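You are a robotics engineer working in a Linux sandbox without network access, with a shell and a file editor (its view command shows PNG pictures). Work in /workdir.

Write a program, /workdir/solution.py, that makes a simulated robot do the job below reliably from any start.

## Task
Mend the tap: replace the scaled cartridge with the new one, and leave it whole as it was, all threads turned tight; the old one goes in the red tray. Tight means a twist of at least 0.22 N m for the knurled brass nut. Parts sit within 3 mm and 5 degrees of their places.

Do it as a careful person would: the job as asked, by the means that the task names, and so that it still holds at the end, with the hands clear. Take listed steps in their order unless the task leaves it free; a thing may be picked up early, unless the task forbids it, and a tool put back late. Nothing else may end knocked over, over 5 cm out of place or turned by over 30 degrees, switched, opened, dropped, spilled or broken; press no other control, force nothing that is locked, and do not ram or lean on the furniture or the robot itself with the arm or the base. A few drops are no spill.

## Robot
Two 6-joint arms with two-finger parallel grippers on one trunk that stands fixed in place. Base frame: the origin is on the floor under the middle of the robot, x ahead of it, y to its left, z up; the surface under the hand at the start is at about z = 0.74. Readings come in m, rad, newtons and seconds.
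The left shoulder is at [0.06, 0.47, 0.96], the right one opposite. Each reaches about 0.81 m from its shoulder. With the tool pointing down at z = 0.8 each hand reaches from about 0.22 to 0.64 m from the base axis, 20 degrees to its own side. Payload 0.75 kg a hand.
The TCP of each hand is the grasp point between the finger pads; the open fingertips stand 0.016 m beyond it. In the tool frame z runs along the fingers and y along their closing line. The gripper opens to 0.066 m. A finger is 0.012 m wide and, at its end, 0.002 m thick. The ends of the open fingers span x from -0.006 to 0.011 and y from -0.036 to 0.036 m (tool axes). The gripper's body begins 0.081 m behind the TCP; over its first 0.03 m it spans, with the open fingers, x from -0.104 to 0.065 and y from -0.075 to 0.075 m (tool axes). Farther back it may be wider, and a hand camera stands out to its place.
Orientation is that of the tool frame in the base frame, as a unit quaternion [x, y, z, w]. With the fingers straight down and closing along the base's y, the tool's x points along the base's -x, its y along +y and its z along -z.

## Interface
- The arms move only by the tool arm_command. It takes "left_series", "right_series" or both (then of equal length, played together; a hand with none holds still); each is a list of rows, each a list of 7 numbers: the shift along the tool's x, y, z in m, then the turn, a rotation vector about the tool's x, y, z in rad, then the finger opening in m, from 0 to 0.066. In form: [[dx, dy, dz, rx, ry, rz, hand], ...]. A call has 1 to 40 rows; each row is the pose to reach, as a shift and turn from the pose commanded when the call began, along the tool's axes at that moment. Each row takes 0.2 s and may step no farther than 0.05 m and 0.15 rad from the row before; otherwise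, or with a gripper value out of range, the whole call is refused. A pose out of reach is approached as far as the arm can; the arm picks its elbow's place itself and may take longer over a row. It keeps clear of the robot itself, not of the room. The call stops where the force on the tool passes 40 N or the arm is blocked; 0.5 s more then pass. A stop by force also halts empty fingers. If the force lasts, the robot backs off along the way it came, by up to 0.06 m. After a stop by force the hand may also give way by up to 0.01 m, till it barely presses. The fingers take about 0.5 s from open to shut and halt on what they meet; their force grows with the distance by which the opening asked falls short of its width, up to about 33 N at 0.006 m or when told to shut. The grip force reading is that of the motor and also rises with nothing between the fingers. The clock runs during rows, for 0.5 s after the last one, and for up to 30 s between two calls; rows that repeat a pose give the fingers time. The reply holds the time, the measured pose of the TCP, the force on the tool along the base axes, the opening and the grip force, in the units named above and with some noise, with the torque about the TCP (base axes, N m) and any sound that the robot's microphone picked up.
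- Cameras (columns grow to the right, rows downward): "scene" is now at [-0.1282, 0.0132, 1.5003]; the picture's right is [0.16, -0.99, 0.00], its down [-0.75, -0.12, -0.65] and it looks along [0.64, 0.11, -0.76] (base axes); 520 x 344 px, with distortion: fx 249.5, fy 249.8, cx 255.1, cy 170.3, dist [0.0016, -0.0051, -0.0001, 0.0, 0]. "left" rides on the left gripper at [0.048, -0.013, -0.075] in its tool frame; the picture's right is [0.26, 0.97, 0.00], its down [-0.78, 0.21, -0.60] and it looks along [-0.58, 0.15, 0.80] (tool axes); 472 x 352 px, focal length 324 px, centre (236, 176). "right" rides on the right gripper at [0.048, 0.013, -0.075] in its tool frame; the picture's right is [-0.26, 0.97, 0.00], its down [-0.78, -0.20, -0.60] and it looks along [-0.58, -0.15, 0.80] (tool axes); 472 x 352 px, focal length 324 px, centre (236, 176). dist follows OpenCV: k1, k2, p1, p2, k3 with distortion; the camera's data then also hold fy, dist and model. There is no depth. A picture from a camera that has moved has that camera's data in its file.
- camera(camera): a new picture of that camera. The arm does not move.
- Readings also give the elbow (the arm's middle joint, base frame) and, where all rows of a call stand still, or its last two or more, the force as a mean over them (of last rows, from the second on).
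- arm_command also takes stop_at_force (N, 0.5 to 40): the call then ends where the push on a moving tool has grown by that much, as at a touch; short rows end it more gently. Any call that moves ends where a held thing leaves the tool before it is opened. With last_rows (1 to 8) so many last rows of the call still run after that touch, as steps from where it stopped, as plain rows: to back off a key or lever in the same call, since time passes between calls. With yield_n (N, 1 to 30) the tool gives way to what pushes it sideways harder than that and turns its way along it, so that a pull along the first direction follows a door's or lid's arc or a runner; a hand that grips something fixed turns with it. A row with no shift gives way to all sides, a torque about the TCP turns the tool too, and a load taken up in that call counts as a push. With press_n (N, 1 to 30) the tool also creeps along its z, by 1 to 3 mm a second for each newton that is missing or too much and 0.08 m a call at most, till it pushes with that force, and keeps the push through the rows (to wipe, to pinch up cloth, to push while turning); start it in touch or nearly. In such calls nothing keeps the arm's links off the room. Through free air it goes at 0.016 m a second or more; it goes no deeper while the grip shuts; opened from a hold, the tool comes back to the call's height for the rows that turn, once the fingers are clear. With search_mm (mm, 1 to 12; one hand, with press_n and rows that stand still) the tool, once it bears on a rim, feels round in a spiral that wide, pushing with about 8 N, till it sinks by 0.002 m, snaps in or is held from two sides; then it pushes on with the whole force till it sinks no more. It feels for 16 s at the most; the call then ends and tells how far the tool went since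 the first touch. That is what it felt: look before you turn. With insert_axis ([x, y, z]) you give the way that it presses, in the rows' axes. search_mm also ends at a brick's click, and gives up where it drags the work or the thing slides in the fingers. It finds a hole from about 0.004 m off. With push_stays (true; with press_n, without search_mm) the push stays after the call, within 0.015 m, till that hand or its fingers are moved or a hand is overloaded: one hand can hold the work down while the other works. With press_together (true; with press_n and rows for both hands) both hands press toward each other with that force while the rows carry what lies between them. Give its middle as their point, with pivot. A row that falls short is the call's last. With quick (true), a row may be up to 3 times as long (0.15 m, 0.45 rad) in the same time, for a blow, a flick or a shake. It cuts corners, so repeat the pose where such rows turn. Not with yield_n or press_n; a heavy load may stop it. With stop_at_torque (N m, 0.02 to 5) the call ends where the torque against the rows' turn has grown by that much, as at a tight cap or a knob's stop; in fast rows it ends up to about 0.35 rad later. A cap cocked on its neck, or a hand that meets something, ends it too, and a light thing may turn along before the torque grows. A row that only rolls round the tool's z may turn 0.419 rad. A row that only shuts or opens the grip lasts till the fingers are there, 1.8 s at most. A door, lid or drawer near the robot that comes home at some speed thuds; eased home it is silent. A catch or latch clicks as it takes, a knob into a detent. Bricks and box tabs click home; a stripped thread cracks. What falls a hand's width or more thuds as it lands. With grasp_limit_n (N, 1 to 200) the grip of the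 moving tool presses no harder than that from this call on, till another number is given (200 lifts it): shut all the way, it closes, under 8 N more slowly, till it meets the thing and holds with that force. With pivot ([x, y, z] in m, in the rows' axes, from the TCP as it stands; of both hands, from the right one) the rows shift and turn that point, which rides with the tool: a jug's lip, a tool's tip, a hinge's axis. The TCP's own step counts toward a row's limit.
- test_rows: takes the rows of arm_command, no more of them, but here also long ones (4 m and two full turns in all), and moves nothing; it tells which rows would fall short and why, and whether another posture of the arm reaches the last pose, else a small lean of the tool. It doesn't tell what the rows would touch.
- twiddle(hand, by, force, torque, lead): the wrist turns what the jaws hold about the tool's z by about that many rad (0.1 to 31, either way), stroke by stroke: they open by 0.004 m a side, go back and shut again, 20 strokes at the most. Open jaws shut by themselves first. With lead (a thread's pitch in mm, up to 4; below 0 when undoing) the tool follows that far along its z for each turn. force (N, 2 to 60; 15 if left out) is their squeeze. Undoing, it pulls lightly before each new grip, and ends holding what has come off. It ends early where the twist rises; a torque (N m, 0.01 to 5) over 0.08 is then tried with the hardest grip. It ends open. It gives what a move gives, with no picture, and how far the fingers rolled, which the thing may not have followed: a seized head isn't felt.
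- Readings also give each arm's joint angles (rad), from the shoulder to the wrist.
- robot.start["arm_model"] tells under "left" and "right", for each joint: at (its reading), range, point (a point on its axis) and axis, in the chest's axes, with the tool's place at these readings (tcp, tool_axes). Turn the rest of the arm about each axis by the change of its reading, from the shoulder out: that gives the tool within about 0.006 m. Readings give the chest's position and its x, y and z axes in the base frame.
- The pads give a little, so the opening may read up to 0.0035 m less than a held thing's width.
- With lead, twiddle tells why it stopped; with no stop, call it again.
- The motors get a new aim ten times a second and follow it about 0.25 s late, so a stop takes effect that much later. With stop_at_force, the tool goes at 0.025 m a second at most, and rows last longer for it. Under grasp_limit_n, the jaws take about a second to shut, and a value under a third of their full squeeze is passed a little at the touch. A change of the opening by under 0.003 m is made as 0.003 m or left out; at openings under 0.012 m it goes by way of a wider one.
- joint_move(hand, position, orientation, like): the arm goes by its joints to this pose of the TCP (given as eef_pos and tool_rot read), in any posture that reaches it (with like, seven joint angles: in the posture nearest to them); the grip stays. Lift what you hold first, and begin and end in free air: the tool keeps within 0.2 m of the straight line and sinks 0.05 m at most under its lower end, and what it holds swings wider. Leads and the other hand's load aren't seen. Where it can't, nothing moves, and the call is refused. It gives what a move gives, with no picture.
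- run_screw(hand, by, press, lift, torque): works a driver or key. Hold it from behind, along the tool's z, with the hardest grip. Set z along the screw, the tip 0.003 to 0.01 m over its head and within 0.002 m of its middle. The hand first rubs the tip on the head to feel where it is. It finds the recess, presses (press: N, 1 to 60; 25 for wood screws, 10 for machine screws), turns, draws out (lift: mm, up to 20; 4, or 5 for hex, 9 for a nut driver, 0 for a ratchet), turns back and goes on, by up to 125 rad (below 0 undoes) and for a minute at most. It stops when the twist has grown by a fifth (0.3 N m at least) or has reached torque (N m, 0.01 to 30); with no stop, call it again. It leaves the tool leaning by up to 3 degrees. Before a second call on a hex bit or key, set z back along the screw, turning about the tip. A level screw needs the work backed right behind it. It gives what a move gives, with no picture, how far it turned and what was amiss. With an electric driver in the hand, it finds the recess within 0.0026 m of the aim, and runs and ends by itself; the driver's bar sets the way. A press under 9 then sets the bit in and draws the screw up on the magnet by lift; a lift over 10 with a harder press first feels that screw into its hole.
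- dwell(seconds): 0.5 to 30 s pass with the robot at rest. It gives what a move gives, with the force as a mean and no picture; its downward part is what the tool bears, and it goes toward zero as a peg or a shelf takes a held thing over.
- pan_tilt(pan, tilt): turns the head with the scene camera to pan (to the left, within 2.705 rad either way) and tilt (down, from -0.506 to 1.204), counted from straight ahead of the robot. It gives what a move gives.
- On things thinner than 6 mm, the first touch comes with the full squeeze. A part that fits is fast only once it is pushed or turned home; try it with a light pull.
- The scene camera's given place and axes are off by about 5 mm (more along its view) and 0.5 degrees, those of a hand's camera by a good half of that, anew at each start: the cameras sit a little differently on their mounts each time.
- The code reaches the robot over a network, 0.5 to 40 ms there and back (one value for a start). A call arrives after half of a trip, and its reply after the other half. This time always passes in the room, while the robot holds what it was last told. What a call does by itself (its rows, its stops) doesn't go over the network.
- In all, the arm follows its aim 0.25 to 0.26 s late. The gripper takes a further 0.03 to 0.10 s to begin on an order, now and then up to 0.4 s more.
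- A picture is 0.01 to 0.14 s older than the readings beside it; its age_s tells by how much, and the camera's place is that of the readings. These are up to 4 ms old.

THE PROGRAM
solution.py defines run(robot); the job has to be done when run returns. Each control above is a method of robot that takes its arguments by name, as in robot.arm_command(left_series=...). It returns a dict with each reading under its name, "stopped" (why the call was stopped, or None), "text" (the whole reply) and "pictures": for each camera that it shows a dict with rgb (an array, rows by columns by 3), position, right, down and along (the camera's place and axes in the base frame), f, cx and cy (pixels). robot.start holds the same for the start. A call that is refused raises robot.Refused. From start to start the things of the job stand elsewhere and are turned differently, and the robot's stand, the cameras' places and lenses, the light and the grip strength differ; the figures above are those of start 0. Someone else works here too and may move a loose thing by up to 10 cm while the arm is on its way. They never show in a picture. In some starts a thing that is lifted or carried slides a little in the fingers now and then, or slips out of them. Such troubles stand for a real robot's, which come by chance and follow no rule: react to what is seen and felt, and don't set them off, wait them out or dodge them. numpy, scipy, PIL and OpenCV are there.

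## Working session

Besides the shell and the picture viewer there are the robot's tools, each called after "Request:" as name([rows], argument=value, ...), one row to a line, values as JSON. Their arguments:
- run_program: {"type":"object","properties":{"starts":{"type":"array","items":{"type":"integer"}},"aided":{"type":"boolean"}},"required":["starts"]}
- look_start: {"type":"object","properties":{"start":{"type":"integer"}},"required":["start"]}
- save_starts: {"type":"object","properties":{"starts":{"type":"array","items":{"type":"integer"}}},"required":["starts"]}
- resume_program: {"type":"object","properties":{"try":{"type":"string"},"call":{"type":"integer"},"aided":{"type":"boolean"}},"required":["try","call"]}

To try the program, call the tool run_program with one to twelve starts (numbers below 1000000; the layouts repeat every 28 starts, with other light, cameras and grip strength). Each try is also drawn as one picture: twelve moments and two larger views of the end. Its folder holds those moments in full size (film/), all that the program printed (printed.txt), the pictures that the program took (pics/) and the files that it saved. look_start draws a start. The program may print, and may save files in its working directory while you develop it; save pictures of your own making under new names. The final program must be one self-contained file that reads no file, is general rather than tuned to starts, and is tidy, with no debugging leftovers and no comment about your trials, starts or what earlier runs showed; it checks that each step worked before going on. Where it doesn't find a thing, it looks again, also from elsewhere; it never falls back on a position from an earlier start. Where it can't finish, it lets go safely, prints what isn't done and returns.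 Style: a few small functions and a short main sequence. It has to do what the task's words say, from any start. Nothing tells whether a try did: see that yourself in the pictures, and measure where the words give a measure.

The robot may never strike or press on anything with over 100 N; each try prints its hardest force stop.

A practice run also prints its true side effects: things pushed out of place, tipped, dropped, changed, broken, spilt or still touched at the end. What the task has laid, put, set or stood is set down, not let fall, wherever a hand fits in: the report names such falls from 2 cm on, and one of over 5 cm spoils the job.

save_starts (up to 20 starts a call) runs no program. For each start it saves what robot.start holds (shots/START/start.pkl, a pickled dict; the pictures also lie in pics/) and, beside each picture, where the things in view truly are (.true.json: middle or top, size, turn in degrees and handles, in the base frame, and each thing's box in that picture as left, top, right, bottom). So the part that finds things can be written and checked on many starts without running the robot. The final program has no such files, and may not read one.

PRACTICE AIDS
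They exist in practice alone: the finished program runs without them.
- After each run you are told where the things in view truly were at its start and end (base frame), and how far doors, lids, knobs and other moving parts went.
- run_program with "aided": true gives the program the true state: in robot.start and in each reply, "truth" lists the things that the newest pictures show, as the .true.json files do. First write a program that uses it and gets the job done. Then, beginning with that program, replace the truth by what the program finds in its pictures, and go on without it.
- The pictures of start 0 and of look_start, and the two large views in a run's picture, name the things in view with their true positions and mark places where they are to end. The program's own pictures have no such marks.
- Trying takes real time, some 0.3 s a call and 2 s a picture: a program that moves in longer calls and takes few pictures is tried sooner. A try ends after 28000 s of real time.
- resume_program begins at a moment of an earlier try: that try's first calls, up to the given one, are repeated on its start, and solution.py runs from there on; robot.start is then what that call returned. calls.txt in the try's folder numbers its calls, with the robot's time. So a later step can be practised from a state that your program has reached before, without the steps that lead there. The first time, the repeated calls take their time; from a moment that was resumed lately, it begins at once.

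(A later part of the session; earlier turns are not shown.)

```bash
cd /workdir; ls; ls src; wc -l src/*; cat src/a_geom.py src/b_arm.py
```

```text
V.pkl
arm1.py
dev1.py
dev2.py
dev3.py
dev4.py
dev5.py
dev6.py
dev7.py
devlib.py
devlog.py
exp1.py
exp2.py
fit1.pkl
fit2.pkl
kin.py
lib0.py
mk.py
mont.py
old_b_arm.py
pics
runs
shots
solution.py
src
src_old
start0
t1.py
t10.py
t11.py
t12.py
t13.py
t14.py
t2.py
t3.py
t4.py
t5.py
t6.py
t7.py
t8.py
t9.py
tab.py
tab2.py
v
a_geom.py
b_arm.py
c_view.py
d_parts.py
e_calib.py
f_bench.py
   87 src/a_geom.py
  198 src/b_arm.py
   98 src/c_view.py
  165 src/d_parts.py
  149 src/e_calib.py
  186 src/f_bench.py
  883 total
import copy

import cv2
import numpy as np
from scipy.ndimage import distance_transform_edt, map_coordinates
from scipy.optimize import least_squares
from scipy.spatial.transform import Rotation

# ---------------------------------------------------------------- geometry

DOWN = np.diag([-1.0, 1.0, -1.0])
UP = np.array([0.0, 0.0, 1.0])


class Failed(Exception):
    """A step did not work and cannot be put right."""


class Slipped(Exception):
    """The part in the fingers is gone."""


def rot(v):
    return cv2.Rodrigues(np.asarray(v, float))[0]


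def rotvec(R):
    return Rotation.from_matrix(R).as_rotvec()


def turn(angle):
    return rot(angle * UP)


def pose(p=(0, 0, 0), R=np.eye(3)):
    T = np.eye(4)
    T[:3, :3], T[:3, 3] = R, p
    return T


def inv(T):
    return pose(-T[:3, :3].T @ T[:3, 3], T[:3, :3].T)


def apply(T, points):
    return np.asarray(points) @ T[:3, :3].T + T[:3, 3]


def shifted(T, d):
    return pose(T[:3, 3] + d, T[:3, :3])


def backed(T, distance):
    """A hand pose drawn back along its fingers."""
    return shifted(T, -distance * T[:3, 2])


def raised(T, z):
    return shifted(T, max(0, z - T[2, 3]) * UP)


def gap(A, B):
    """The shift and the turn that lead from pose A to pose B."""
    return np.r_[B[:3, 3] - A[:3, 3], rotvec(B[:3, :3] @ A[:3, :3].T)]


def wrap(angle):
    return (angle + np.pi) % (2 * np.pi) - np.pi


def bearing(v):
    return np.arctan2(v[1], v[0])


def norm(v):
    return np.linalg.norm(v, axis=-1)


def hand_rot(yaw, lean=0.0):
    """Fingers down, closing line level; the camera looks towards yaw and the tips lean that way."""
    return turn(yaw) @ rot([0, -lean, 0]) @ DOWN


def hand_yaw(T):
    return bearing(T[:3, 1]) - np.pi / 2


# ---------------------------------------------------------------- arms

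JOINTS = [0, 1, 3, 4, 5, 6]
OPEN = 0.066
UPPER, CRANK, FORE, WRIST = 0.30588, 0.1974, 0.3, 0.19975    # link lengths; the upper arm's bend
REACH = 0.600                                                # shoulder to wrist, with the elbow still bent
SAFE = 0.175                                                 # height of the TCP for crossing the table


def pitch(angle):
    return rot([0, angle, 0])


class Arm:
    """One arm. Poses are true TCP poses in the tap's frame, once calibrate() has fitted the model."""

    def __init__(self, robot, side):
        self.robot, self.side = robot, side
        model = robot.start['arm_model'][side]
        self.sense = np.array([1, 1, 1, 1, 1, 1] if side == 'right' else [-1, 1, 1, -1, 1, -1])
        self.root = np.array(robot.start['chest position']) + model['point'][1]
        self.offsets, self.base = np.zeros(6), np.eye(4)
        self.grip, self.way = OPEN, np.ones(6)
        self.part = self.hold = None
        self.calibrated = self.astray = False
        self.read(robot.start)
        self.aim = self.q
        self.mount = self.given_mount = inv(self.forward(self.q)) @ camera_pose(robot.start['pictures'][side])

    def forward(self, q):
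        """TCP pose in the base frame."""
        R = turn(q[0]) @ pitch(q[1] + q[2])
        wrist = self.root + UPPER * turn(q[0]) @ pitch(q[1] + CRANK) @ UP + FORE * R @ UP
        R = R @ turn(q[3]) @ pitch(q[4]) @ turn(q[5])
        return pose(wrist + WRIST * R @ UP, R)

    def inverse(self, T):
        """Joints for a TCP pose in the base frame; beyond reach the arm points at it."""
        wrist = T[:3, 3] - WRIST * T[:3, 2] - self.root
        bend = np.arccos(np.clip((wrist @ wrist - UPPER ** 2 - FORE ** 2) / (2 * UPPER * FORE), -0.9, 0.985))
        upper = np.arctan2(norm(wrist[:2]), wrist[2]) - np.arctan2(FORE * np.sin(bend), UPPER + FORE * np.cos(bend))
        M = (turn(bearing(wrist)) @ pitch(upper + bend)).T @ T[:3, :3]
        return np.array([bearing(wrist), upper - CRANK, bend + CRANK,
                         bearing(M[:, 2]), np.arccos(M[2, 2]), np.arctan2(M[2, 1], -M[2, 0])])

    def jacobian(self, q):
        T = self.forward(q)
        return np.transpose([gap(T, self.forward(q + 1e-5 * e)) / 1e-5 for e in np.eye(6)])

    def fuse(self, q, T, weight=(8, 8, 8, 1, 1, 1)):
        """The joint readings, refined by a pose reading."""
        weight = np.array(weight)
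        J = self.jacobian(q) * weight[:, None]
        return q + np.linalg.solve(J.T @ J + 0.5 * np.eye(6), J.T @ (weight * gap(self.forward(q), T)))

    def true_pose(self, q):
        return self.base @ self.forward(q + self.offsets)

    def joints_for(self, goal):
        return self.inverse(inv(self.base) @ goal) - self.offsets

    @property
    def pose(self):
        return self.true_pose(self.q)

    @property
    def shoulder(self):
        return apply(self.base, self.root)

    def roll_of(self, T):
        """How far the hand is turned from the plane of the arm."""
        return wrap(hand_yaw(T) - bearing(T[:3, 3] - self.shoulder))

    def reaches(self, T):
        wrist = T[:3, 3] - WRIST * T[:3, 2] - self.shoulder
        return norm(wrist) < REACH and norm(wrist[:2]) > 0.15 and abs(self.roll_of(T)) < 2.9

    def read(self, reply):
        self.reply = reply
        value = lambda name: np.array(reply[f'{self.side}_{name}'])
        reading = pose(value('eef_pos'), Rotation.from_quat(value('tool_rot')).as_matrix())
        self.q = self.fuse(value('joint angles')[JOINTS] * self.sense, reading)
        self.width = float(value('grip_width'))
        self.force = self.base[:3, :3] @ value('contact_force')
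        self.torque = self.base[:3, :3] @ value('ft_torque')

    def command(self, rows, **options):
        """One call to the robot. False if it was stopped; the robot then aims at where the hand is."""
        self.read(self.robot.arm_command(**{self.side + '_series': rows}, **options))
        if self.reply['stopped']:
            self.aim, self.astray = self.q, True
        if self.part and abs(self.width - self.part.width) > 0.004:
            raise Slipped
        return not self.reply['stopped']

    def lag(self, q, way):
        """By how much the aim must lead each joint, against its friction and the arm's weight."""
        out = norm((self.forward(q)[:3, 3] - self.root)[:2]) - 0.55
        ahead = [0.0025, -0.005 - 0.025 * out, -0.004, 0.0025, 0.0045, 0.0033]
        back = [-0.0025, -0.050 - 0.084 * out, -0.014, -0.0025, -0.0035, -0.0033]
        return np.where(way > 0, ahead, back)

    def send(self, aims, **options):
        """Play joint aims, one per row."""
        steps = [inv(self.forward(self.aim)) @ self.forward(aim) for aim in aims]
        self.aim = aims[-1]
        return self.command([[*T[:3, 3].tolist(), *rotvec(T[:3, :3]).tolist(), self.grip] for T in steps], **options)

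    def play(self, aims, rest=1, **options):
        """Play joint aims, with rows put in where a step would be too long."""
        rows = [self.aim]
        for aim in aims:
            step = gap(self.forward(rows[-1]), self.forward(aim))
            n = int(max(norm(step[:3]) / 0.043, norm(step[3:]) / 0.135)) + 1
            rows += list(np.linspace(rows[-1], aim, n + 1)[1:])
        rows = rows[1:] + rows[-1:] * rest
        return all(self.send(rows[k:k + 40], **options) for k in range(0, len(rows), 40))

    def follow(self, path, **options):
        """Go through true poses, one per row, with the joints' friction made up for."""
        q, aims = self.q, []
        for goal in path:
            step = self.joints_for(goal) - q
            self.way = np.where(np.abs(step) > 0.0007, np.sign(step), self.way)
            q = q + step
            aims.append(q + self.lag(q, self.way))
        return self.play(aims, **options)

    def line(self, start, goal, step):
        """Poses on the straight way, with the wrist rolling within its range."""
        spin = wrap(bearing(goal[:3, 3] - self.shoulder) - bearing(start[:3, 3] - self.shoulder))
        spin += self.roll_of(goal) - self.roll_of(start)
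        tilt = rotvec(goal[:3, :3] @ (turn(spin) @ start[:3, :3]).T)
        way = goal[:3, 3] - start[:3, 3]
        n = int(max(norm(way) / step, np.hypot(spin, norm(tilt)) / 0.125)) + 1
        return [pose(start[:3, 3] + way * t, rot(tilt * t) @ turn(spin * t) @ start[:3, :3])
                for t in np.arange(1, n + 1) / n]

    def go(self, *goals, step=0.025, **options):
        path = [self.pose]
        for goal in goals:
            path += self.line(path[-1], goal, step)
        return self.follow(path[1:], **options)

    def travel(self, goal):
        """Go up to the safe height, across, and down to the goal."""
        up, over = raised(self.pose, SAFE), raised(goal, SAFE)
        if self.astray:
            self.go(up)
            self.sync()
        self.go(up, up, over, over, goal)

    def roll(self, angle, step, **options):
        """Turn the hand about its own axis, clockwise as seen from above."""
        angles = np.linspace(0, angle, int(abs(angle) / step) + 2).tolist()
        for k in range(1, len(angles), 39):
            rows = [[0, 0, 0, 0, 0, a - angles[k - 1], self.grip] for a in angles[k:k + 39]]
            self.aim = self.aim + np.r_[np.zeros(5), rows[-1][5]]
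            if not self.command(rows + rows[-1:], **options):
                return False
        return True

    def set_grip(self, width):
        if width != self.grip:
            self.grip = width
            self.send([self.aim] * 3)

    def let_go(self, width=OPEN):
        """Stop pushing, and open the fingers."""
        self.part = None
        self.go(self.pose)
        self.set_grip(width)
        if self.astray:
            self.sync()

    def jump(self, aim):
        """A free move by the joints; it also tells us exactly what the aim is."""
        self.aim, self.astray, T = aim, False, self.forward(aim)
        self.read(self.robot.joint_move(hand=self.side, position=T[:3, 3].tolist(),
                                        orientation=Rotation.from_matrix(T[:3, :3]).as_quat().tolist(),
                                        like=np.insert(aim * self.sense, 2, 0).tolist()))

    def sync(self):
        """Aim at where the hand is, after the robot has moved the aim by itself."""
        self.jump(self.q + (self.lag(self.q, 1) + self.lag(self.q, -1)) / 2)

    @property
    def rest(self):
        """A pose clear of the work and of the scene camera's view."""
        return self.base @ pose([0.26, 0.93 * self.root[1], 1.07], DOWN)

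    def look(self):
        view = View(self.robot.camera(camera=self.side)['pictures'][self.side])
        view.q = self.fuse(self.q, view.pose @ inv(self.given_mount), (30, 30, 30, 10, 10, 10))
        view.pose = self.true_pose(view.q) @ self.mount
        return view
```

```bash
cd /workdir; cat src/c_view.py src/d_parts.py
```

```text
# ---------------------------------------------------------------- pictures

def camera_pose(picture):
    axes = np.c_[picture['right'], picture['down'], picture['along']]
    return pose(picture['position'], Rotation.from_matrix(axes).as_matrix())


class View:
    """A picture with its camera's pose."""

    def __init__(self, picture):
        self.rgb = np.asarray(picture['rgb'], np.float32)
        self.pose = camera_pose(picture)
        self.focal = np.array([picture['f'], picture.get('fy', picture['f'])])
        self.centre = np.array([picture['cx'], picture['cy']]) - 0.5
        self.dist = picture.get('dist', (0, 0))

    def project(self, points, camera=None):
        p = apply(inv(self.pose if camera is None else camera), points)
        xy = np.clip(p[..., :2] / np.maximum(p[..., 2:], 1e-3), -2, 2)
        r2 = (xy * xy).sum(-1, keepdims=True)
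        return xy * (1 + self.dist[0] * r2 + self.dist[1] * r2 ** 2) * self.focal + self.centre

    def shows(self, points):
        pixels = self.project(points)
        return ((pixels > 4) & (pixels < np.array(self.rgb.shape[1::-1]) - 5)).all(-1)

    def colours(self, pixels):
        """Colours at an array of pixels; black outside the picture."""
        flat = [pixels[..., 1], pixels[..., 0]]
        return np.stack([map_coordinates(self.rgb[..., k], flat, order=1) for k in range(3)], -1)


def level_grid(centre, half, cell, z):
    steps = np.arange(-round(half / cell), round(half / cell) + 1) * cell
    x, y = np.meshgrid(centre[0] + steps, centre[1] + steps, indexing='ij')
    return np.stack([x, y, np.full_like(x, z)], -1)


def hues(rgb):
    """Logarithms of red over blue and red over green, and the brightness."""
    log = np.log(rgb + 4)
    return log[..., 0] - log[..., 2], log[..., 0] - log[..., 1], rgb.mean(-1)


def is_mat(rgb):
    warm, red, bright = hues(rgb)
    return (warm < 0.12) & (warm > -0.7) & (red > -0.4) & (red < 0.08) & (bright > 25)


def is_wood(rgb):
    warm, red, bright = hues(rgb)
    return (warm > 0.35) & (red > 0.08) & (red < 0.55) & (bright > 40)


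def is_red(rgb):
    warm, red, bright = hues(rgb)
    return (red > 0.6) & (warm > 0.6) & (bright > 20)


def is_blue(rgb):
    warm, red, bright = hues(rgb)
    return (warm < -0.7) & (warm - red < -0.33) & (bright > 15)


def is_brass(rgb):
    warm, red, bright = hues(rgb)
    return (warm - red > 0.3) & (red < 0.5) & (bright > 20)


def is_pale(rgb):
    warm, red, bright = hues(rgb)
    return (warm > -0.15) & (warm - red < 0.4) & (red < 0.3)


def normals(view, points, outward, along):
    """Pixels of contour points and the contour's outward normals in the picture."""
    pixels = view.project(points)
    tangent = view.project(points + 1e-4 * along) - pixels
    normal = np.c_[tangent[:, 1], -tangent[:, 0]] / (norm(tangent)[:, None] + 1e-12)
    side = ((view.project(points + 1e-4 * outward) - pixels) * normal).sum(1)
    return pixels, normal * np.where(side < 0, -1, 1)[:, None]


def profiles(view, pixels, normal, span):
    """Colours across a contour, every half pixel from inside to outside."""
    steps = np.arange(-2 * span, 2 * span + 1) / 2
    return steps, view.colours(pixels[:, None] + normal[:, None] * steps[:, None])


def peak_offsets(steps, strength):
    """Place of each row's highest peak, finer than the steps."""
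    best = strength.argmax(1)
    near = np.abs(np.arange(len(steps)) - best[:, None]) <= 3
    weight = np.clip(strength - 0.4 * strength.max(1, keepdims=True), 0, None) * near + 1e-9 * near
    return weight @ steps / weight.sum(1)


# ---------------------------------------------------------------- the parts and their pose in a picture

SIGHT = np.geomspace(0.0007, 0.08, 16)                     # steps along a line of sight
STANDING = np.array([0.007, 0.007, 0.004, 0.004, 0.004, 0.08])   # how far a standing part may be from its guess
IN_HAND = np.array([0.006, 0.001, 0.006, 0.01, 0.15, 0.05])      # and one in the fingers, along the tool's axes


class Part:
    """A turned part. Its frame is at its foot and lines up with the tap's frame when it is seated.

    Sizes are in mm: the heights of its seat and of the grip, its width in the fingers, its rims as
    (radius, height) from the foot up, straight edges by their ends, and spots as a point, a radius
    and 1 for red or -1 for blue. A ring on its top has a telling colour.
    """

    def __init__(self, name, seat, grip, width, rims, colour, rods=(), spots=(), stem=()):
        self.name, self.colour = name, colour[0]
        self.seat, self.grip, self.width = pose(seat / 1000 * UP), grip / 1000, width / 1000
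        self.opening = min(OPEN, self.width + 0.019)
        self.profile = np.array([*rims, *stem]) / 1000
        self.radius, self.height = self.profile.max(0)
        self.spots = [(np.array(point) / 1000, size / 1000, sign) for point, size, sign in spots]
        self.top = np.array([turn(a) @ [colour[1], 0, colour[2]] for a in np.arange(12) * np.pi / 6]) / 1000
        edges = [(turn(a) @ [r, 0, z], turn(a)[:, 1]) for r, z in rims for a in np.arange(40) * np.pi / 20]
        self.round = len(edges)
        for p, q in np.array(rods):
            shares = np.linspace(0.15, 0.85, 4 + int(norm(q - p) / 5))
            edges += [(p + share * (q - p), (q - p) / norm(q - p)) for share in shares]
        self.points, self.along = np.moveaxis(np.array(edges), 1, 0) / [[[1000]], [[1]]]
        self.pose, self.known = self.seat, True

    @property
    def on_tap(self):
        return norm(self.pose[:2, 3]) < 0.01

    def sees(self, eye, points):
        """Which of its points the part does not itself hide from an eye in its frame."""
        ray = points[:, None] + (eye - points)[:, None] / norm(eye - points)[:, None, None] * SIGHT[:, None]
        radius = np.interp(ray[..., 2], self.profile[:, 1], self.profile[:, 0], left=0, right=0)
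        return (norm(ray[..., :2]) > radius - 0.0001).all(1)

    def edges(self, view, T, count=None):
        """The points of its edges that are in view at pose T, and the edges' directions there."""
        points, along = self.points[:count], self.along[:count]
        seen = self.sees(apply(inv(T), view.pose[:3, 3]), points) & view.shows(apply(T, points))
        return points[seen], along[seen]


def cartridge(name, colour, rims):
    top = [turn(k * np.pi / 2) @ [4.2, 4.2, 67.5] for k in range(5)]
    rods = [*zip(top, top[1:]), *[(p, p * [1, 1, 0.72]) for p in top[:4]]]
    rims = [(17.3, 0), *rims, (17.4, 39), (12.3, 39.5), (12.4, 46.5)]
    return Part(name, 60, 61, 7.8, rims, (colour, 15, 39), rods, [((-18.8, 0, 18), 3, 1)], [(4.2, 48), (4.2, 68)])


def make_parts():
    handle = [((-26, y, 21.5), (-89, y, 22.5)) for y in (-10, 10)] + [((-90.5, -9, 22.5), (-90.5, 9, 22.5))]
    dots = [((-12, 4, 23.5), 2.4, 1), ((-12, -4, 23.5), 2.4, -1)]
    return (Part('lever', 113, 13, 46.8, [(23.9, 0), (23.9, 21), (21.9, 23.4)], (is_pale, 17, 23), handle, dots),
            Part('shroud', 70, 24, 51, [(26, 0), (26, 35), (24.1, 39), (14.1, 41)], (is_pale, 19, 40)),
            Part('nut', 72.5, 18, 45.6, [(22.8, 0), (22.9, 29.9), (22, 31), (12.9, 31.1)], (is_brass, 17.5, 31)),
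            cartridge('old cartridge', is_pale, []),
            cartridge('new cartridge', is_blue, [(17.4, 8.7)]))


def edge_field(view, blur):
    """Per pixel, how clear an edge is and twice the angle of its normal, as a complex number."""
    log = cv2.GaussianBlur(np.log(view.rgb + 20), (0, 0), 0.8)
    slope = cv2.Sobel(log, -1, 1, 0, scale=1 / 8) + 1j * cv2.Sobel(log, -1, 0, 1, scale=1 / 8)
    field = (slope * slope).sum(-1)
    field /= np.abs(field) + 0.03 ** 2
    return cv2.GaussianBlur(field.real, (0, 0), blur) + 1j * cv2.GaussianBlur(field.imag, (0, 0), blur)


def edge_scores(view, blur, edges, poses):
    """For each pose, the mean strength of the picture's edges along those of the model."""
    points, along = (e @ poses[:, :3, :3].transpose(0, 2, 1) for e in edges)
    points += poses[:, None, :3, 3]
    pixels = view.project(points)
    way = (view.project(points + 1e-4 * along) - pixels) @ [1, 1j] + 1e-12
    inside = view.shows(points)
    column, row = np.moveaxis(np.round(pixels).astype(int), -1, 0) * inside
    strength = -(edge_field(view, blur)[row, column] * np.conj(way) / way).real
    return (strength * inside).sum(1) / max(len(edges[0]), 50)


def nudged(guess, frame, steps):
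    """Copies of a pose, each shifted and turned by one row of steps along the axes of a frame."""
    moves = np.tile(np.eye(4), (len(steps), 1, 1))
    moves[:, :3, :3], moves[:, :3, 3] = Rotation.from_rotvec(steps[:, 3:]).as_matrix(), steps[:, :3]
    return frame @ moves @ inv(frame) @ guess


def tints(view, points, sign):
    """How red (sign 1) or blue (-1) the picture is at some points."""
    log = np.log(view.colours(view.project(points)) + 20)
    return log[..., 1 - sign] - log[..., 1]


def part_marks(view, part, T, span):
    """Points of the part, with the pixels and normals of the edges and spots that the picture shows near them."""
    points, along = part.edges(view, T)
    pixels, normal = normals(view, apply(T, points), UP, along @ T[:3, :3].T)
    steps, rgb = profiles(view, pixels, normal, span + 1)
    strength = norm(rgb[:, 3:] - rgb[:, :-3]) / (rgb.mean((1, 2))[:, None] + 20)
    steps = (steps[3:] + steps[:-3]) / 2
    found = pixels + normal * peak_offsets(steps, strength * (1 - 0.4 * (steps / span) ** 2))[:, None]
    seen = strength.max(1) > 0.1
    rows = list(zip(points[seen], found[seen], normal[seen]))
    for point, size, sign in part.spots:
        patch = apply(T, point) + level_grid((0, 0), 1.6 * size, size / 8, 0) @ view.pose[:3, :3].T
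        tint = tints(view, patch, sign)
        weight = np.clip(tint - (tint.max() + np.percentile(tint, 30)) / 2, 0, None) + 1e-9
        if tint.max() > 0.3 and part.sees(apply(inv(T), view.pose[:3, 3]), point[None])[0]:
            middle = (view.project(patch) * weight[..., None]).sum((0, 1)) / weight.sum()
            rows += [(point, middle, n) for n in 2 * np.eye(2)]
    return [np.array([row[k] for row in rows]).reshape(-1, n) for k, n in enumerate((3, 2, 2))]


def fit_part(view, part, guess, spread, frame=None):
    """The part's pose near a guess, within a spread along the axes of a frame, and how clearly it is seen."""
    def misfit(x):
        T = nudged(guess, frame, x[None])[0]
        return np.r_[x / spread, ((view.project(apply(T, points)) - pixels) * normal).sum(1)]

    frame = guess if frame is None else frame
    random, steps = np.random.default_rng(0), np.zeros((1, 6))
    for blur, share, keep in ((3, 1, 24), (1.6, 0.25, 8), (0.8, 0.08, 1)):
        steps = np.repeat(steps, 1200 // len(steps), 0) + share * random.uniform(-1, 1, (1200, 6)) * spread
        steps = steps[np.argsort(-edge_scores(view, blur, part.edges(view, guess), nudged(guess, frame, steps)))[:keep]]
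    for span in (3, 2, 2):
        points, pixels, normal = part_marks(view, part, nudged(guess, frame, steps)[0], span)
        steps[0] = least_squares(misfit, steps[0], x_scale=spread, loss='soft_l1', f_scale=0.4, max_nfev=6).x
    poses = nudged(guess, frame, steps)
    return poses[0], edge_scores(view, 0.5, part.edges(view, poses[0]), poses)[0]


def spun(view, part, T):
    """The pose turned about its axis so that the part's spots match, and whether they do."""
    poses = nudged(T, T, np.outer(np.radians(np.arange(0, 360, 3)), [0, 0, 0, 0, 0, 1]))
    match = np.ones(len(poses))
    for point, _, sign in part.spots:
        points = poses[:, :3, :3] @ point + T[:3, 3]
        seen = part.sees(apply(inv(T), view.pose[:3, 3]), apply(inv(T), points))
        match = np.minimum(match, tints(view, points, sign) * seen)
    match = sum(np.roll(match, k) for k in range(-2, 3)) / 5
    return poses[match.argmax()], match.max() > 0.25


def scan(view, part, places):
    """The best pose of the part standing at one of these places, its score, and whether its turn is known."""
    places = places[part.colour(view.colours(view.project(places[:, None] + part.top))).mean(1) > 0.4]
    places = places[view.shows(places + part.height * UP)]
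    best = (None, 0, False)
    if len(places):
        edges = part.edges(view, pose(view.pose[:3, 3] + 0.25 * view.pose[:3, 2]), part.round)
        scores = edge_scores(view, 1.5, edges, nudged(np.eye(4), np.eye(4), np.c_[places, 0 * places]))
        for _ in range(3):
            place = places[scores.argmax()]
            scores[norm(places - place) < 0.02] = -1
            T, sure = spun(view, part, fit_part(view, part, spun(view, part, pose(place))[0], STANDING)[0])
            best = max(best, (*fit_part(view, part, T, STANDING / 2), sure), key=lambda found: found[1])
    return best
```

```bash
cd /workdir; cat src/e_calib.py src/f_bench.py
```

```text
# ---------------------------------------------------------------- finding the tap, calibrating on it

TABLE = 0.74
BOARD = np.array([0.05, 0.075, 0.009])                     # half depth, half width, height
FINGERS = np.array([[[0.0168, -0.0051], [0.0095, 0.0149], [-0.0011, 0.0154], [-0.0027, -0.0046]],
                    [[0.0159, -0.0060], [0.0096, 0.0140], [-0.0005, 0.0140], [-0.0047, -0.0060]]])   # x, z


def find_board(view):
    """Rough pose of the tap in the base frame: a wooden rectangle of its size with mat all round."""
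    cell = 0.004
    grid = level_grid((0.42, 0), 0.5, cell, TABLE + 0.005)
    rgb = view.colours(view.project(grid))
    wood, mat = is_wood(rgb).astype(np.float32), is_mat(rgb).astype(np.float32)
    best = (0, None)
    for yaw in np.radians(np.arange(-80, 81, 2.5)):
        x, y, _ = np.moveaxis(np.abs(level_grid((0, 0), 0.12, cell, 0) @ turn(yaw)), -1, 0)
        wings = (x < BOARD[0]) & (y < BOARD[1]) & (y > 0.025)
        around = (x < BOARD[0] + 0.015) & (y < BOARD[1] + 0.015) & (y > 0.025) & ~wings
        score = (cv2.filter2D(wood, -1, (wings / wings.sum()).astype(np.float32))
                 * cv2.filter2D(mat - 0.5 * wood, -1, (around / around.sum()).astype(np.float32)))
        if score.max() > best[0]:
            best = (score.max(), pose([*grid.reshape(-1, 3)[score.argmax(), :2], TABLE], turn(yaw)))
    return best[1] if best[0] > 0.3 else None


def board_outline(camera):
    """Points on the board's silhouette, with their outward and along directions."""
    rows = []
    for outward in np.array([[1, 0, 0], [0, 1, 0], [-1, 0, 0], [0, -1, 0.0]]):
        along = np.cross(UP, outward)
        middle = outward * BOARD
        if (camera[:3, 3] - middle) @ outward < 0:
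            middle[2] = BOARD[2]
        rows += [(middle + t * along * BOARD, outward, along) for t in np.linspace(-0.9, 0.9, 24)]
    return np.moveaxis(np.array(rows), 1, 0)


def board_edges(view, span):
    """Model points, and the pixels and normals where wood truly meets mat near them."""
    points, outward, along = board_outline(view.pose)
    pixels, normal = normals(view, points, outward, along)
    steps, rgb = profiles(view, pixels, normal, span + 3)
    warmth = rgb[..., 0] - rgb[..., 2]
    border = is_wood(rgb[:, :-12]) & is_mat(rgb[:, 12:])
    strength = (warmth[:, 4:-8] - warmth[:, 8:-4]) * border
    seen = strength.max(1) > 15
    found = pixels + normal * peak_offsets(steps[6:-6], strength)[:, None]
    return points[seen], found[seen], normal[seen]


def finger_edges(arm, views, span):
    """Points on the outline of the open fingertips (tool frame), and where the pictures show them."""
    rows = []
    for y in (-OPEN / 2, OPEN / 2):
        corners = np.insert(FINGERS[int(y * arm.mount[1, 3] < 0)], 1, y, axis=1)
        for p, q, outward in zip(corners, corners[1:], ([1, 0, 0], [0, 0, 1], [-1, 0, 0])):
            rows += [(p + t * (q - p), outward, (q - p) / norm(q - p)) for t in np.linspace(0.15, 0.85, 6)]
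    points, outward, along = np.moveaxis(np.array(rows, float), 1, 0)
    view = copy.copy(views[0])
    view.rgb, view.pose = np.mean([v.rgb for v in views], 0), arm.mount
    pixels, normal = normals(view, points, outward, along)
    steps, rgb = profiles(view, pixels, normal, span + 1)
    bright = np.log(rgb.mean(-1) + 10)
    strength = bright[:, 4:] - bright[:, :-4]
    seen = strength.max(1) > 0.25
    return points[seen], (pixels + normal * peak_offsets(steps[2:-2], strength)[:, None])[seen], normal[seen]


def lever_marks(view, lever):
    T, score = fit_part(view, lever, lever.seat, STANDING / 2)
    points, pixels, normal = part_marks(view, lever, T, 2)
    return apply(lever.seat, points), pixels, normal * 0.7 * (score > 0.4)


def fit_model(arm, views, spans, lever=None):
    """Fit joint offsets, camera mount and tap pose so that all views agree with the tap's known shape."""
    base = arm.base

    def take(x):
        arm.offsets = x[:6]
        arm.mount = arm.given_mount @ pose(x[6:9], rot(x[9:12]))
        arm.base = pose(x[12:15], turn(x[15])) @ base
        for view in views:
            view.pose = arm.true_pose(view.q) @ arm.mount

    def misfit(x):
        take(x)
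        errors = [((view.project(points) - pixels) * normal).sum(1)
                  for view, (points, pixels, normal) in zip(views, marks)]
        fingers = ((views[0].project(tips[0], arm.mount) - tips[1]) * tips[2]).sum(1)
        return np.concatenate([0.5 * x / spread, fingers] + errors)

    spread = np.repeat([0.02, 0.01, 0.04, 0.003, 0.005, 0.02, 0.1], [1, 2, 3, 3, 3, 3, 1])
    mount = inv(arm.given_mount) @ arm.mount
    x = np.r_[arm.offsets, mount[:3, 3], rotvec(mount[:3, :3]), np.zeros(4)]
    take(x)
    on_lever = [lever_marks(view, lever) for view in views if lever]
    for span in spans:
        tips = finger_edges(arm, views, min(span, 20))
        marks = [board_edges(view, span) for view in views]
        if lever:
            marks = [[np.r_[a, b] for a, b in zip(*both)] for both in zip(marks, on_lever)]
        x = least_squares(misfit, x, x_scale=spread, loss='soft_l1', f_scale=max(0.4, span / 10), max_nfev=15).x
        errors = np.abs(misfit(x)[len(x) + len(tips[0]):])
    return (errors < 1).sum() / len(views), np.median(errors) if len(errors) else np.inf


def view_pose(arm, target, yaw, distance, tip=0.0):
    """A hand pose that has the target between its fingers in the picture, leant back till it is in reach."""
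    R = hand_rot(yaw, tip)
    ray = -arm.mount[:3, 3] / norm(arm.mount[:3, 3])
    across = np.cross(target - arm.shoulder, UP)
    for lean in np.arange(0, 1.0, 0.04):
        leant = rot(lean * across / norm(across)) @ R
        T = pose(target - leant @ (arm.mount[:3, 3] + distance * ray), leant)
        if arm.reaches(shifted(T, 0.01 * UP)):
            return T
    return None


def calibrate(arm, lever):
    """Look at the tap from several sides and fit the arm's model to the pictures."""
    def look_from(height, side, distance, tip):
        T = view_pose(arm, height * UP, bearing(-arm.shoulder) + side + 0.3 * attempt, distance, tip)
        if T is not None and T[2, 3] > 0.165:
            arm.go(T, rest=2) if views else arm.travel(T)
            views.append(arm.look())

    views = []
    arm.set_grip(OPEN)
    for attempt in range(3):
        for far in ((0, 0.33, -0.15), (-1.3, 0.3, -0.2), (-0.3, 0.25, -0.35), (1.3, 0.29, -0.25)):
            look_from(0.04, *far)
            if views:
                fit_model(arm, views, (30, 15, 8) if len(views) < 3 else (15, 6))
        for side in (2.2, 0.7, -0.7, -2.2) if lever.on_tap else ():
            look_from(0.13, side, 0.145, 0)
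        if len(views) > 2:
            fit_model(arm, views, (8, 4, 2))
            edges, error = fit_model(arm, views, (3, 2), lever if lever.on_tap else None)
            arm.robot.note('calib', arm.side, views, edges, error, arm.offsets, inv(arm.given_mount) @ arm.mount, arm.base)  # DEV
            print('calib', arm.side, len(views), edges, error, np.degrees(arm.offsets).round(2), (inv(arm.given_mount) @ arm.mount)[:3, 3].round(4), inv(arm.base)[:3, 3].round(4))  # DEV
            arm.calibrated = edges > 25 and error < 0.4
            if arm.calibrated:
                return
    raise Failed(f'the {arm.side} hand camera cannot be matched to the tap')


# ---------------------------------------------------------------- the table: what stands where, and where there is room

CELL, HALF = 0.004, 0.48
GRID = level_grid((0, 0), HALF, CELL, 0)
TAP_POSTS = [(0, 0, 0.027, 0.08), (0, 0.025, 0.062, 0.01), (0, -0.025, 0.062, 0.01),
             *[(x, 0, 0.015, 0.063) for x in np.linspace(-0.03, -0.089, 6)]]      # x, y, radius, height
TRAY_RADIUS, TRAY_FLOOR, TRAY_RIM = 0.078, 0.004, 0.025


def closed(mask, size):
    """A mask with the gaps filled that are narrower than size."""
    return distance_transform_edt(distance_transform_edt(~mask) * CELL <= size / 2) * CELL > size / 2


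def cells(layer, points):
    """The values of a layer over GRID at some points."""
    index = np.clip(np.round((points[..., :2] + HALF) / CELL).astype(int), 0, len(GRID) - 1)
    return layer[index[..., 0], index[..., 1]]


def blobs(mask):
    """The cells of each patch in a mask over GRID, the largest first."""
    count, labels = cv2.connectedComponents(mask.astype(np.uint8))
    return sorted((GRID[labels == k] for k in range(1, count)), key=len, reverse=True)


def part_posts(part, T):
    """Upright cylinders that cover the part at pose T."""
    if part.name == 'lever':
        posts = [(0, 0, 0.024, 0.025)] + [(x, 0, 0.012, 0.025) for x in np.linspace(-0.03, -0.082, 4)]
    else:
        posts = [(0, 0, part.radius + 0.002, min(part.height, 0.048)), (0, 0, 0.006, part.height)]
    return np.array([(*apply(T, [x, y, 0])[:2], r, T[2, 3] + z) for x, y, r, z in posts])


def hand_points(opening):
    """Points on the fingers and on the underside of the gripper, in the tool's frame."""
    sections = ((0.016, 0.011, 0.003), (0, 0.015, 0.011), (-0.025, 0.024, 0.026), (-0.05, 0.03, 0.04))
    fingers = [(x, side * (opening / 2 + y), z) for z, front, thick in sections
               for x in (-0.006, front) for y in (0, thick) for side in (-1, 1)]
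    body = [(x, y, -0.081) for x in np.linspace(-0.104, 0.065, 8) for y in np.linspace(-0.075, 0.075, 7)]
    return np.array(fingers + body)


def clearance(points, posts):
    beside = norm(points[:, None, :2] - posts[:, :2]) - posts[:, 2]
    return np.maximum(beside, points[:, None, 2] - posts[:, 3]).min()


class Bench:
    """The arms, the parts and the table, in the tap's frame: its origin is on the table under the tap's axis."""

    def __init__(self, robot):
        self.robot, self.parts = robot, make_parts()
        self.arms = [Arm(robot, side) for side in ('left', 'right')]
        self.frame = np.eye(4)

    def picture(self, pan=0.0, tilt=0.95):
        if norm(np.array(self.robot.dwell(seconds=0.5)['head pan, tilt']) - (pan, tilt)) > 0.03:
            self.robot.pan_tilt(pan=pan, tilt=tilt)
            self.robot.dwell(seconds=1)
        view = View(self.robot.camera(camera='scene')['pictures']['scene'])
        view.pose = self.frame @ view.pose
        return view

    def set_up(self):
        """Find the tap, take the nearer arm for it, and map the table."""
        for arm in self.arms:
            arm.jump(arm.joints_for(arm.rest))
        for pan in (0, 0.3, -0.3):
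            view = self.picture(pan)
            tap = find_board(view)
            if tap is not None:
                break
        else:
            raise Failed('the tap is not to be seen')
        for arm in self.arms:
            arm.base = inv(tap)
        self.arm, self.helper = sorted(self.arms, key=lambda arm: norm(arm.shoulder[:2]))
        calibrate(self.arm, self.parts[0])
        self.helper.base = self.arm.base
        self.frame = pose(R=self.arm.base[:3, :3]) @ pose(-tap[:3, 3])
        view.pose = self.frame @ view.pose
        self.map_table(view)

    def map_table(self, view):
        """Take the mat's colour, its extent and the leaflet from a picture with no arm in the way."""
        rgb = view.colours(view.project(GRID))
        beside = is_mat(rgb) & (np.abs(GRID[..., 0]) < 0.07) & (np.abs(np.abs(GRID[..., 1]) - 0.1) < 0.015)
        self.mat = np.median(hues(rgb[beside]), 1)
        warm, _, bright = hues(rgb)
        paper = closed((bright > 1.45 * self.mat[2]) & (warm < 0.35) & (GRID[..., 0] > 0.03), 0.04)
        depth = distance_transform_edt(~closed(~paper, 0.07))[::5, ::5] * CELL
        inside = (depth > 0) & (depth < 0.13)
        self.leaflet = np.c_[GRID[::5, ::5][inside, :2], np.full(inside.sum(), 0.015), 2 * depth[inside] + 0.01]
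        self.table = closed(self.bare(rgb), 0.14)
        self.survey(view)

    def bare(self, rgb):
        warm, red, bright = hues(cv2.GaussianBlur(rgb, (0, 0), 0.7))
        return closed((np.abs(warm - self.mat[0]) < 0.16) & (np.abs(red - self.mat[1]) < 0.09)
                      & (bright > 0.45 * self.mat[2]) & (bright < 1.6 * self.mat[2]), 0.01)

    def survey(self, view=None):
        """Bring the free room, the tray and the place of a loose new cartridge up to date."""
        view, new = view or self.picture(), self.parts[-1]
        self.room = distance_transform_edt(self.bare(view.colours(view.project(GRID))) & self.table) * CELL
        rgb = view.colours(view.project(GRID + 0.02 * UP))
        red = blobs(is_red(rgb) & self.table)
        self.tray = None
        if red and len(red[0]) * CELL ** 2 > 0.005:
            self.tray = np.r_[cv2.minAreaRect(red[0][:, :2].astype(np.float32))[0], TRAY_FLOOR]
        blue = blobs(is_blue(rgb) & self.table & (np.abs(GRID[..., 1]) < 0.37))
        if blue and (not new.known or not new.on_tap) and not any(arm.part is new for arm in self.arms):
            if not new.known or norm(blue[0].mean(0) - new.pose[:3, 3]) > 0.025:
                new.pose, new.known = pose(blue[0].mean(0)), False
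        self.robot.note('survey', self.room < 0.001, self.tray, new.pose)  # DEV

    def posts(self, but=None):
        """Upright cylinders that cover all that a hand could run into."""
        tray = [] if self.tray is None else [(*self.tray[:2], TRAY_RADIUS, TRAY_RIM)]
        parts = [part_posts(part, part.pose) for part in self.parts if part is not but]
        return np.vstack([TAP_POSTS + tray, self.leaflet, *parts])


def facing(arm, position, grasp, side=0.0):
    """The part's pose at a position, turned so that the hand points away from its shoulder."""
    return pose(position, turn(bearing(position - arm.shoulder) + side - hand_yaw(grasp)))


def grasps(part, leans):
    """Hand poses in the part's frame that hold it, with their lean."""
    yaws = {'lever': [0, 0.5, -0.5, np.pi, 2.64, -2.64]}.get(part.name, np.arange(16) * np.pi / 8)
    for lean in leans:
        for yaw in yaws[::4] if 'cartridge' in part.name else yaws:
            R = hand_rot(yaw, lean)
            yield pose((part.grip + 0.005 * np.sin(lean)) * UP - 0.006 * R[:, 2], R), lean


def effort(arm, T):
    """How awkward a hand pose is; infinite if it, or the way up from it, is out of reach."""
    if not arm.reaches(T) or not arm.reaches(raised(T, SAFE - 0.015)):
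        return np.inf
    return 0.02 * arm.roll_of(T) ** 2


def plan_grasp(bench, arm, part, start, goal=None, keyed=True):
    """The best grasp that takes the part from start to goal, and its pose there. None if there is none."""
    posts, hand, best = bench.posts(part), hand_points(part.opening), (np.inf, None)
    for grasp, lean in grasps(part, np.arange(0, 0.71 if part.name == 'old cartridge' else 0.41, 0.05)):
        cost = 2 * lean + effort(arm, start @ grasp) + 0.1 * (abs(wrap(hand_yaw(grasp))) > 0.1)
        if cost < best[0]:
            room = clearance(apply(start @ grasp, hand), posts)
            cost += 60 * max(0, 0.012 - room) if room > 0.001 else np.inf
            ends = [goal] if keyed or goal is None else [goal, facing(arm, goal[:3, 3], grasp)]
            for k, end in enumerate(ends):
                total = cost + 0.15 * k + (0 if end is None else effort(arm, end @ grasp))
                best = min(best, (total, (grasp, end)), key=lambda option: option[0])
    return best[1]


def plan_spot(bench, arm, suits=lambda spot: True):
    """A pose on the bare mat for the part that the arm holds."""
    part, grasp, posts = arm.part, inv(arm.hold), bench.posts(arm.part)
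    places = GRID[::3, ::3].reshape(-1, 3)
    beside = (norm(places[:, None, :2] - posts[:, :2]) - posts[:, 2]).min(1)
    room, out = np.minimum(cells(bench.room, places), beside), norm((places - arm.shoulder)[:, :2])
    shared = np.max([norm((places - other.shoulder)[:, :2]) for other in bench.arms], 0) < 0.63
    cost = norm(places) - 4 * np.minimum(room, 0.065) + 2 * np.maximum(0, np.abs(out - 0.44) - 0.08) + 0.05 * shared
    order = [k for k in np.argsort(cost) if room[k] > part.radius + 0.008 and 0.27 < out[k] < 0.75]
    hand = hand_points(part.opening)
    for margin in (0.025, 0.012):
        for k in order:
            for side in (0, 0.6, -0.6, 1.3, -1.3, 2.1, -2.1):
                spot = facing(arm, places[k], grasp, side)
                if effort(arm, spot @ grasp) == np.inf:
                    continue
                points, own = apply(spot @ grasp, hand), part_posts(part, spot)
                if ((cells(bench.room, own) - own[:, 2]).min() > 0.6 * margin
                        and cells(bench.room, points[points[:, 2] < 0.06]).min() > 0.2 * margin
                        and min(clearance(points, posts), clearance(own * [1, 1, 0, 0], posts) - part.radius) > margin
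                        and suits(spot)):
                    return spot
    raise Failed(f'there is no room on the table for the {part.name}')
```

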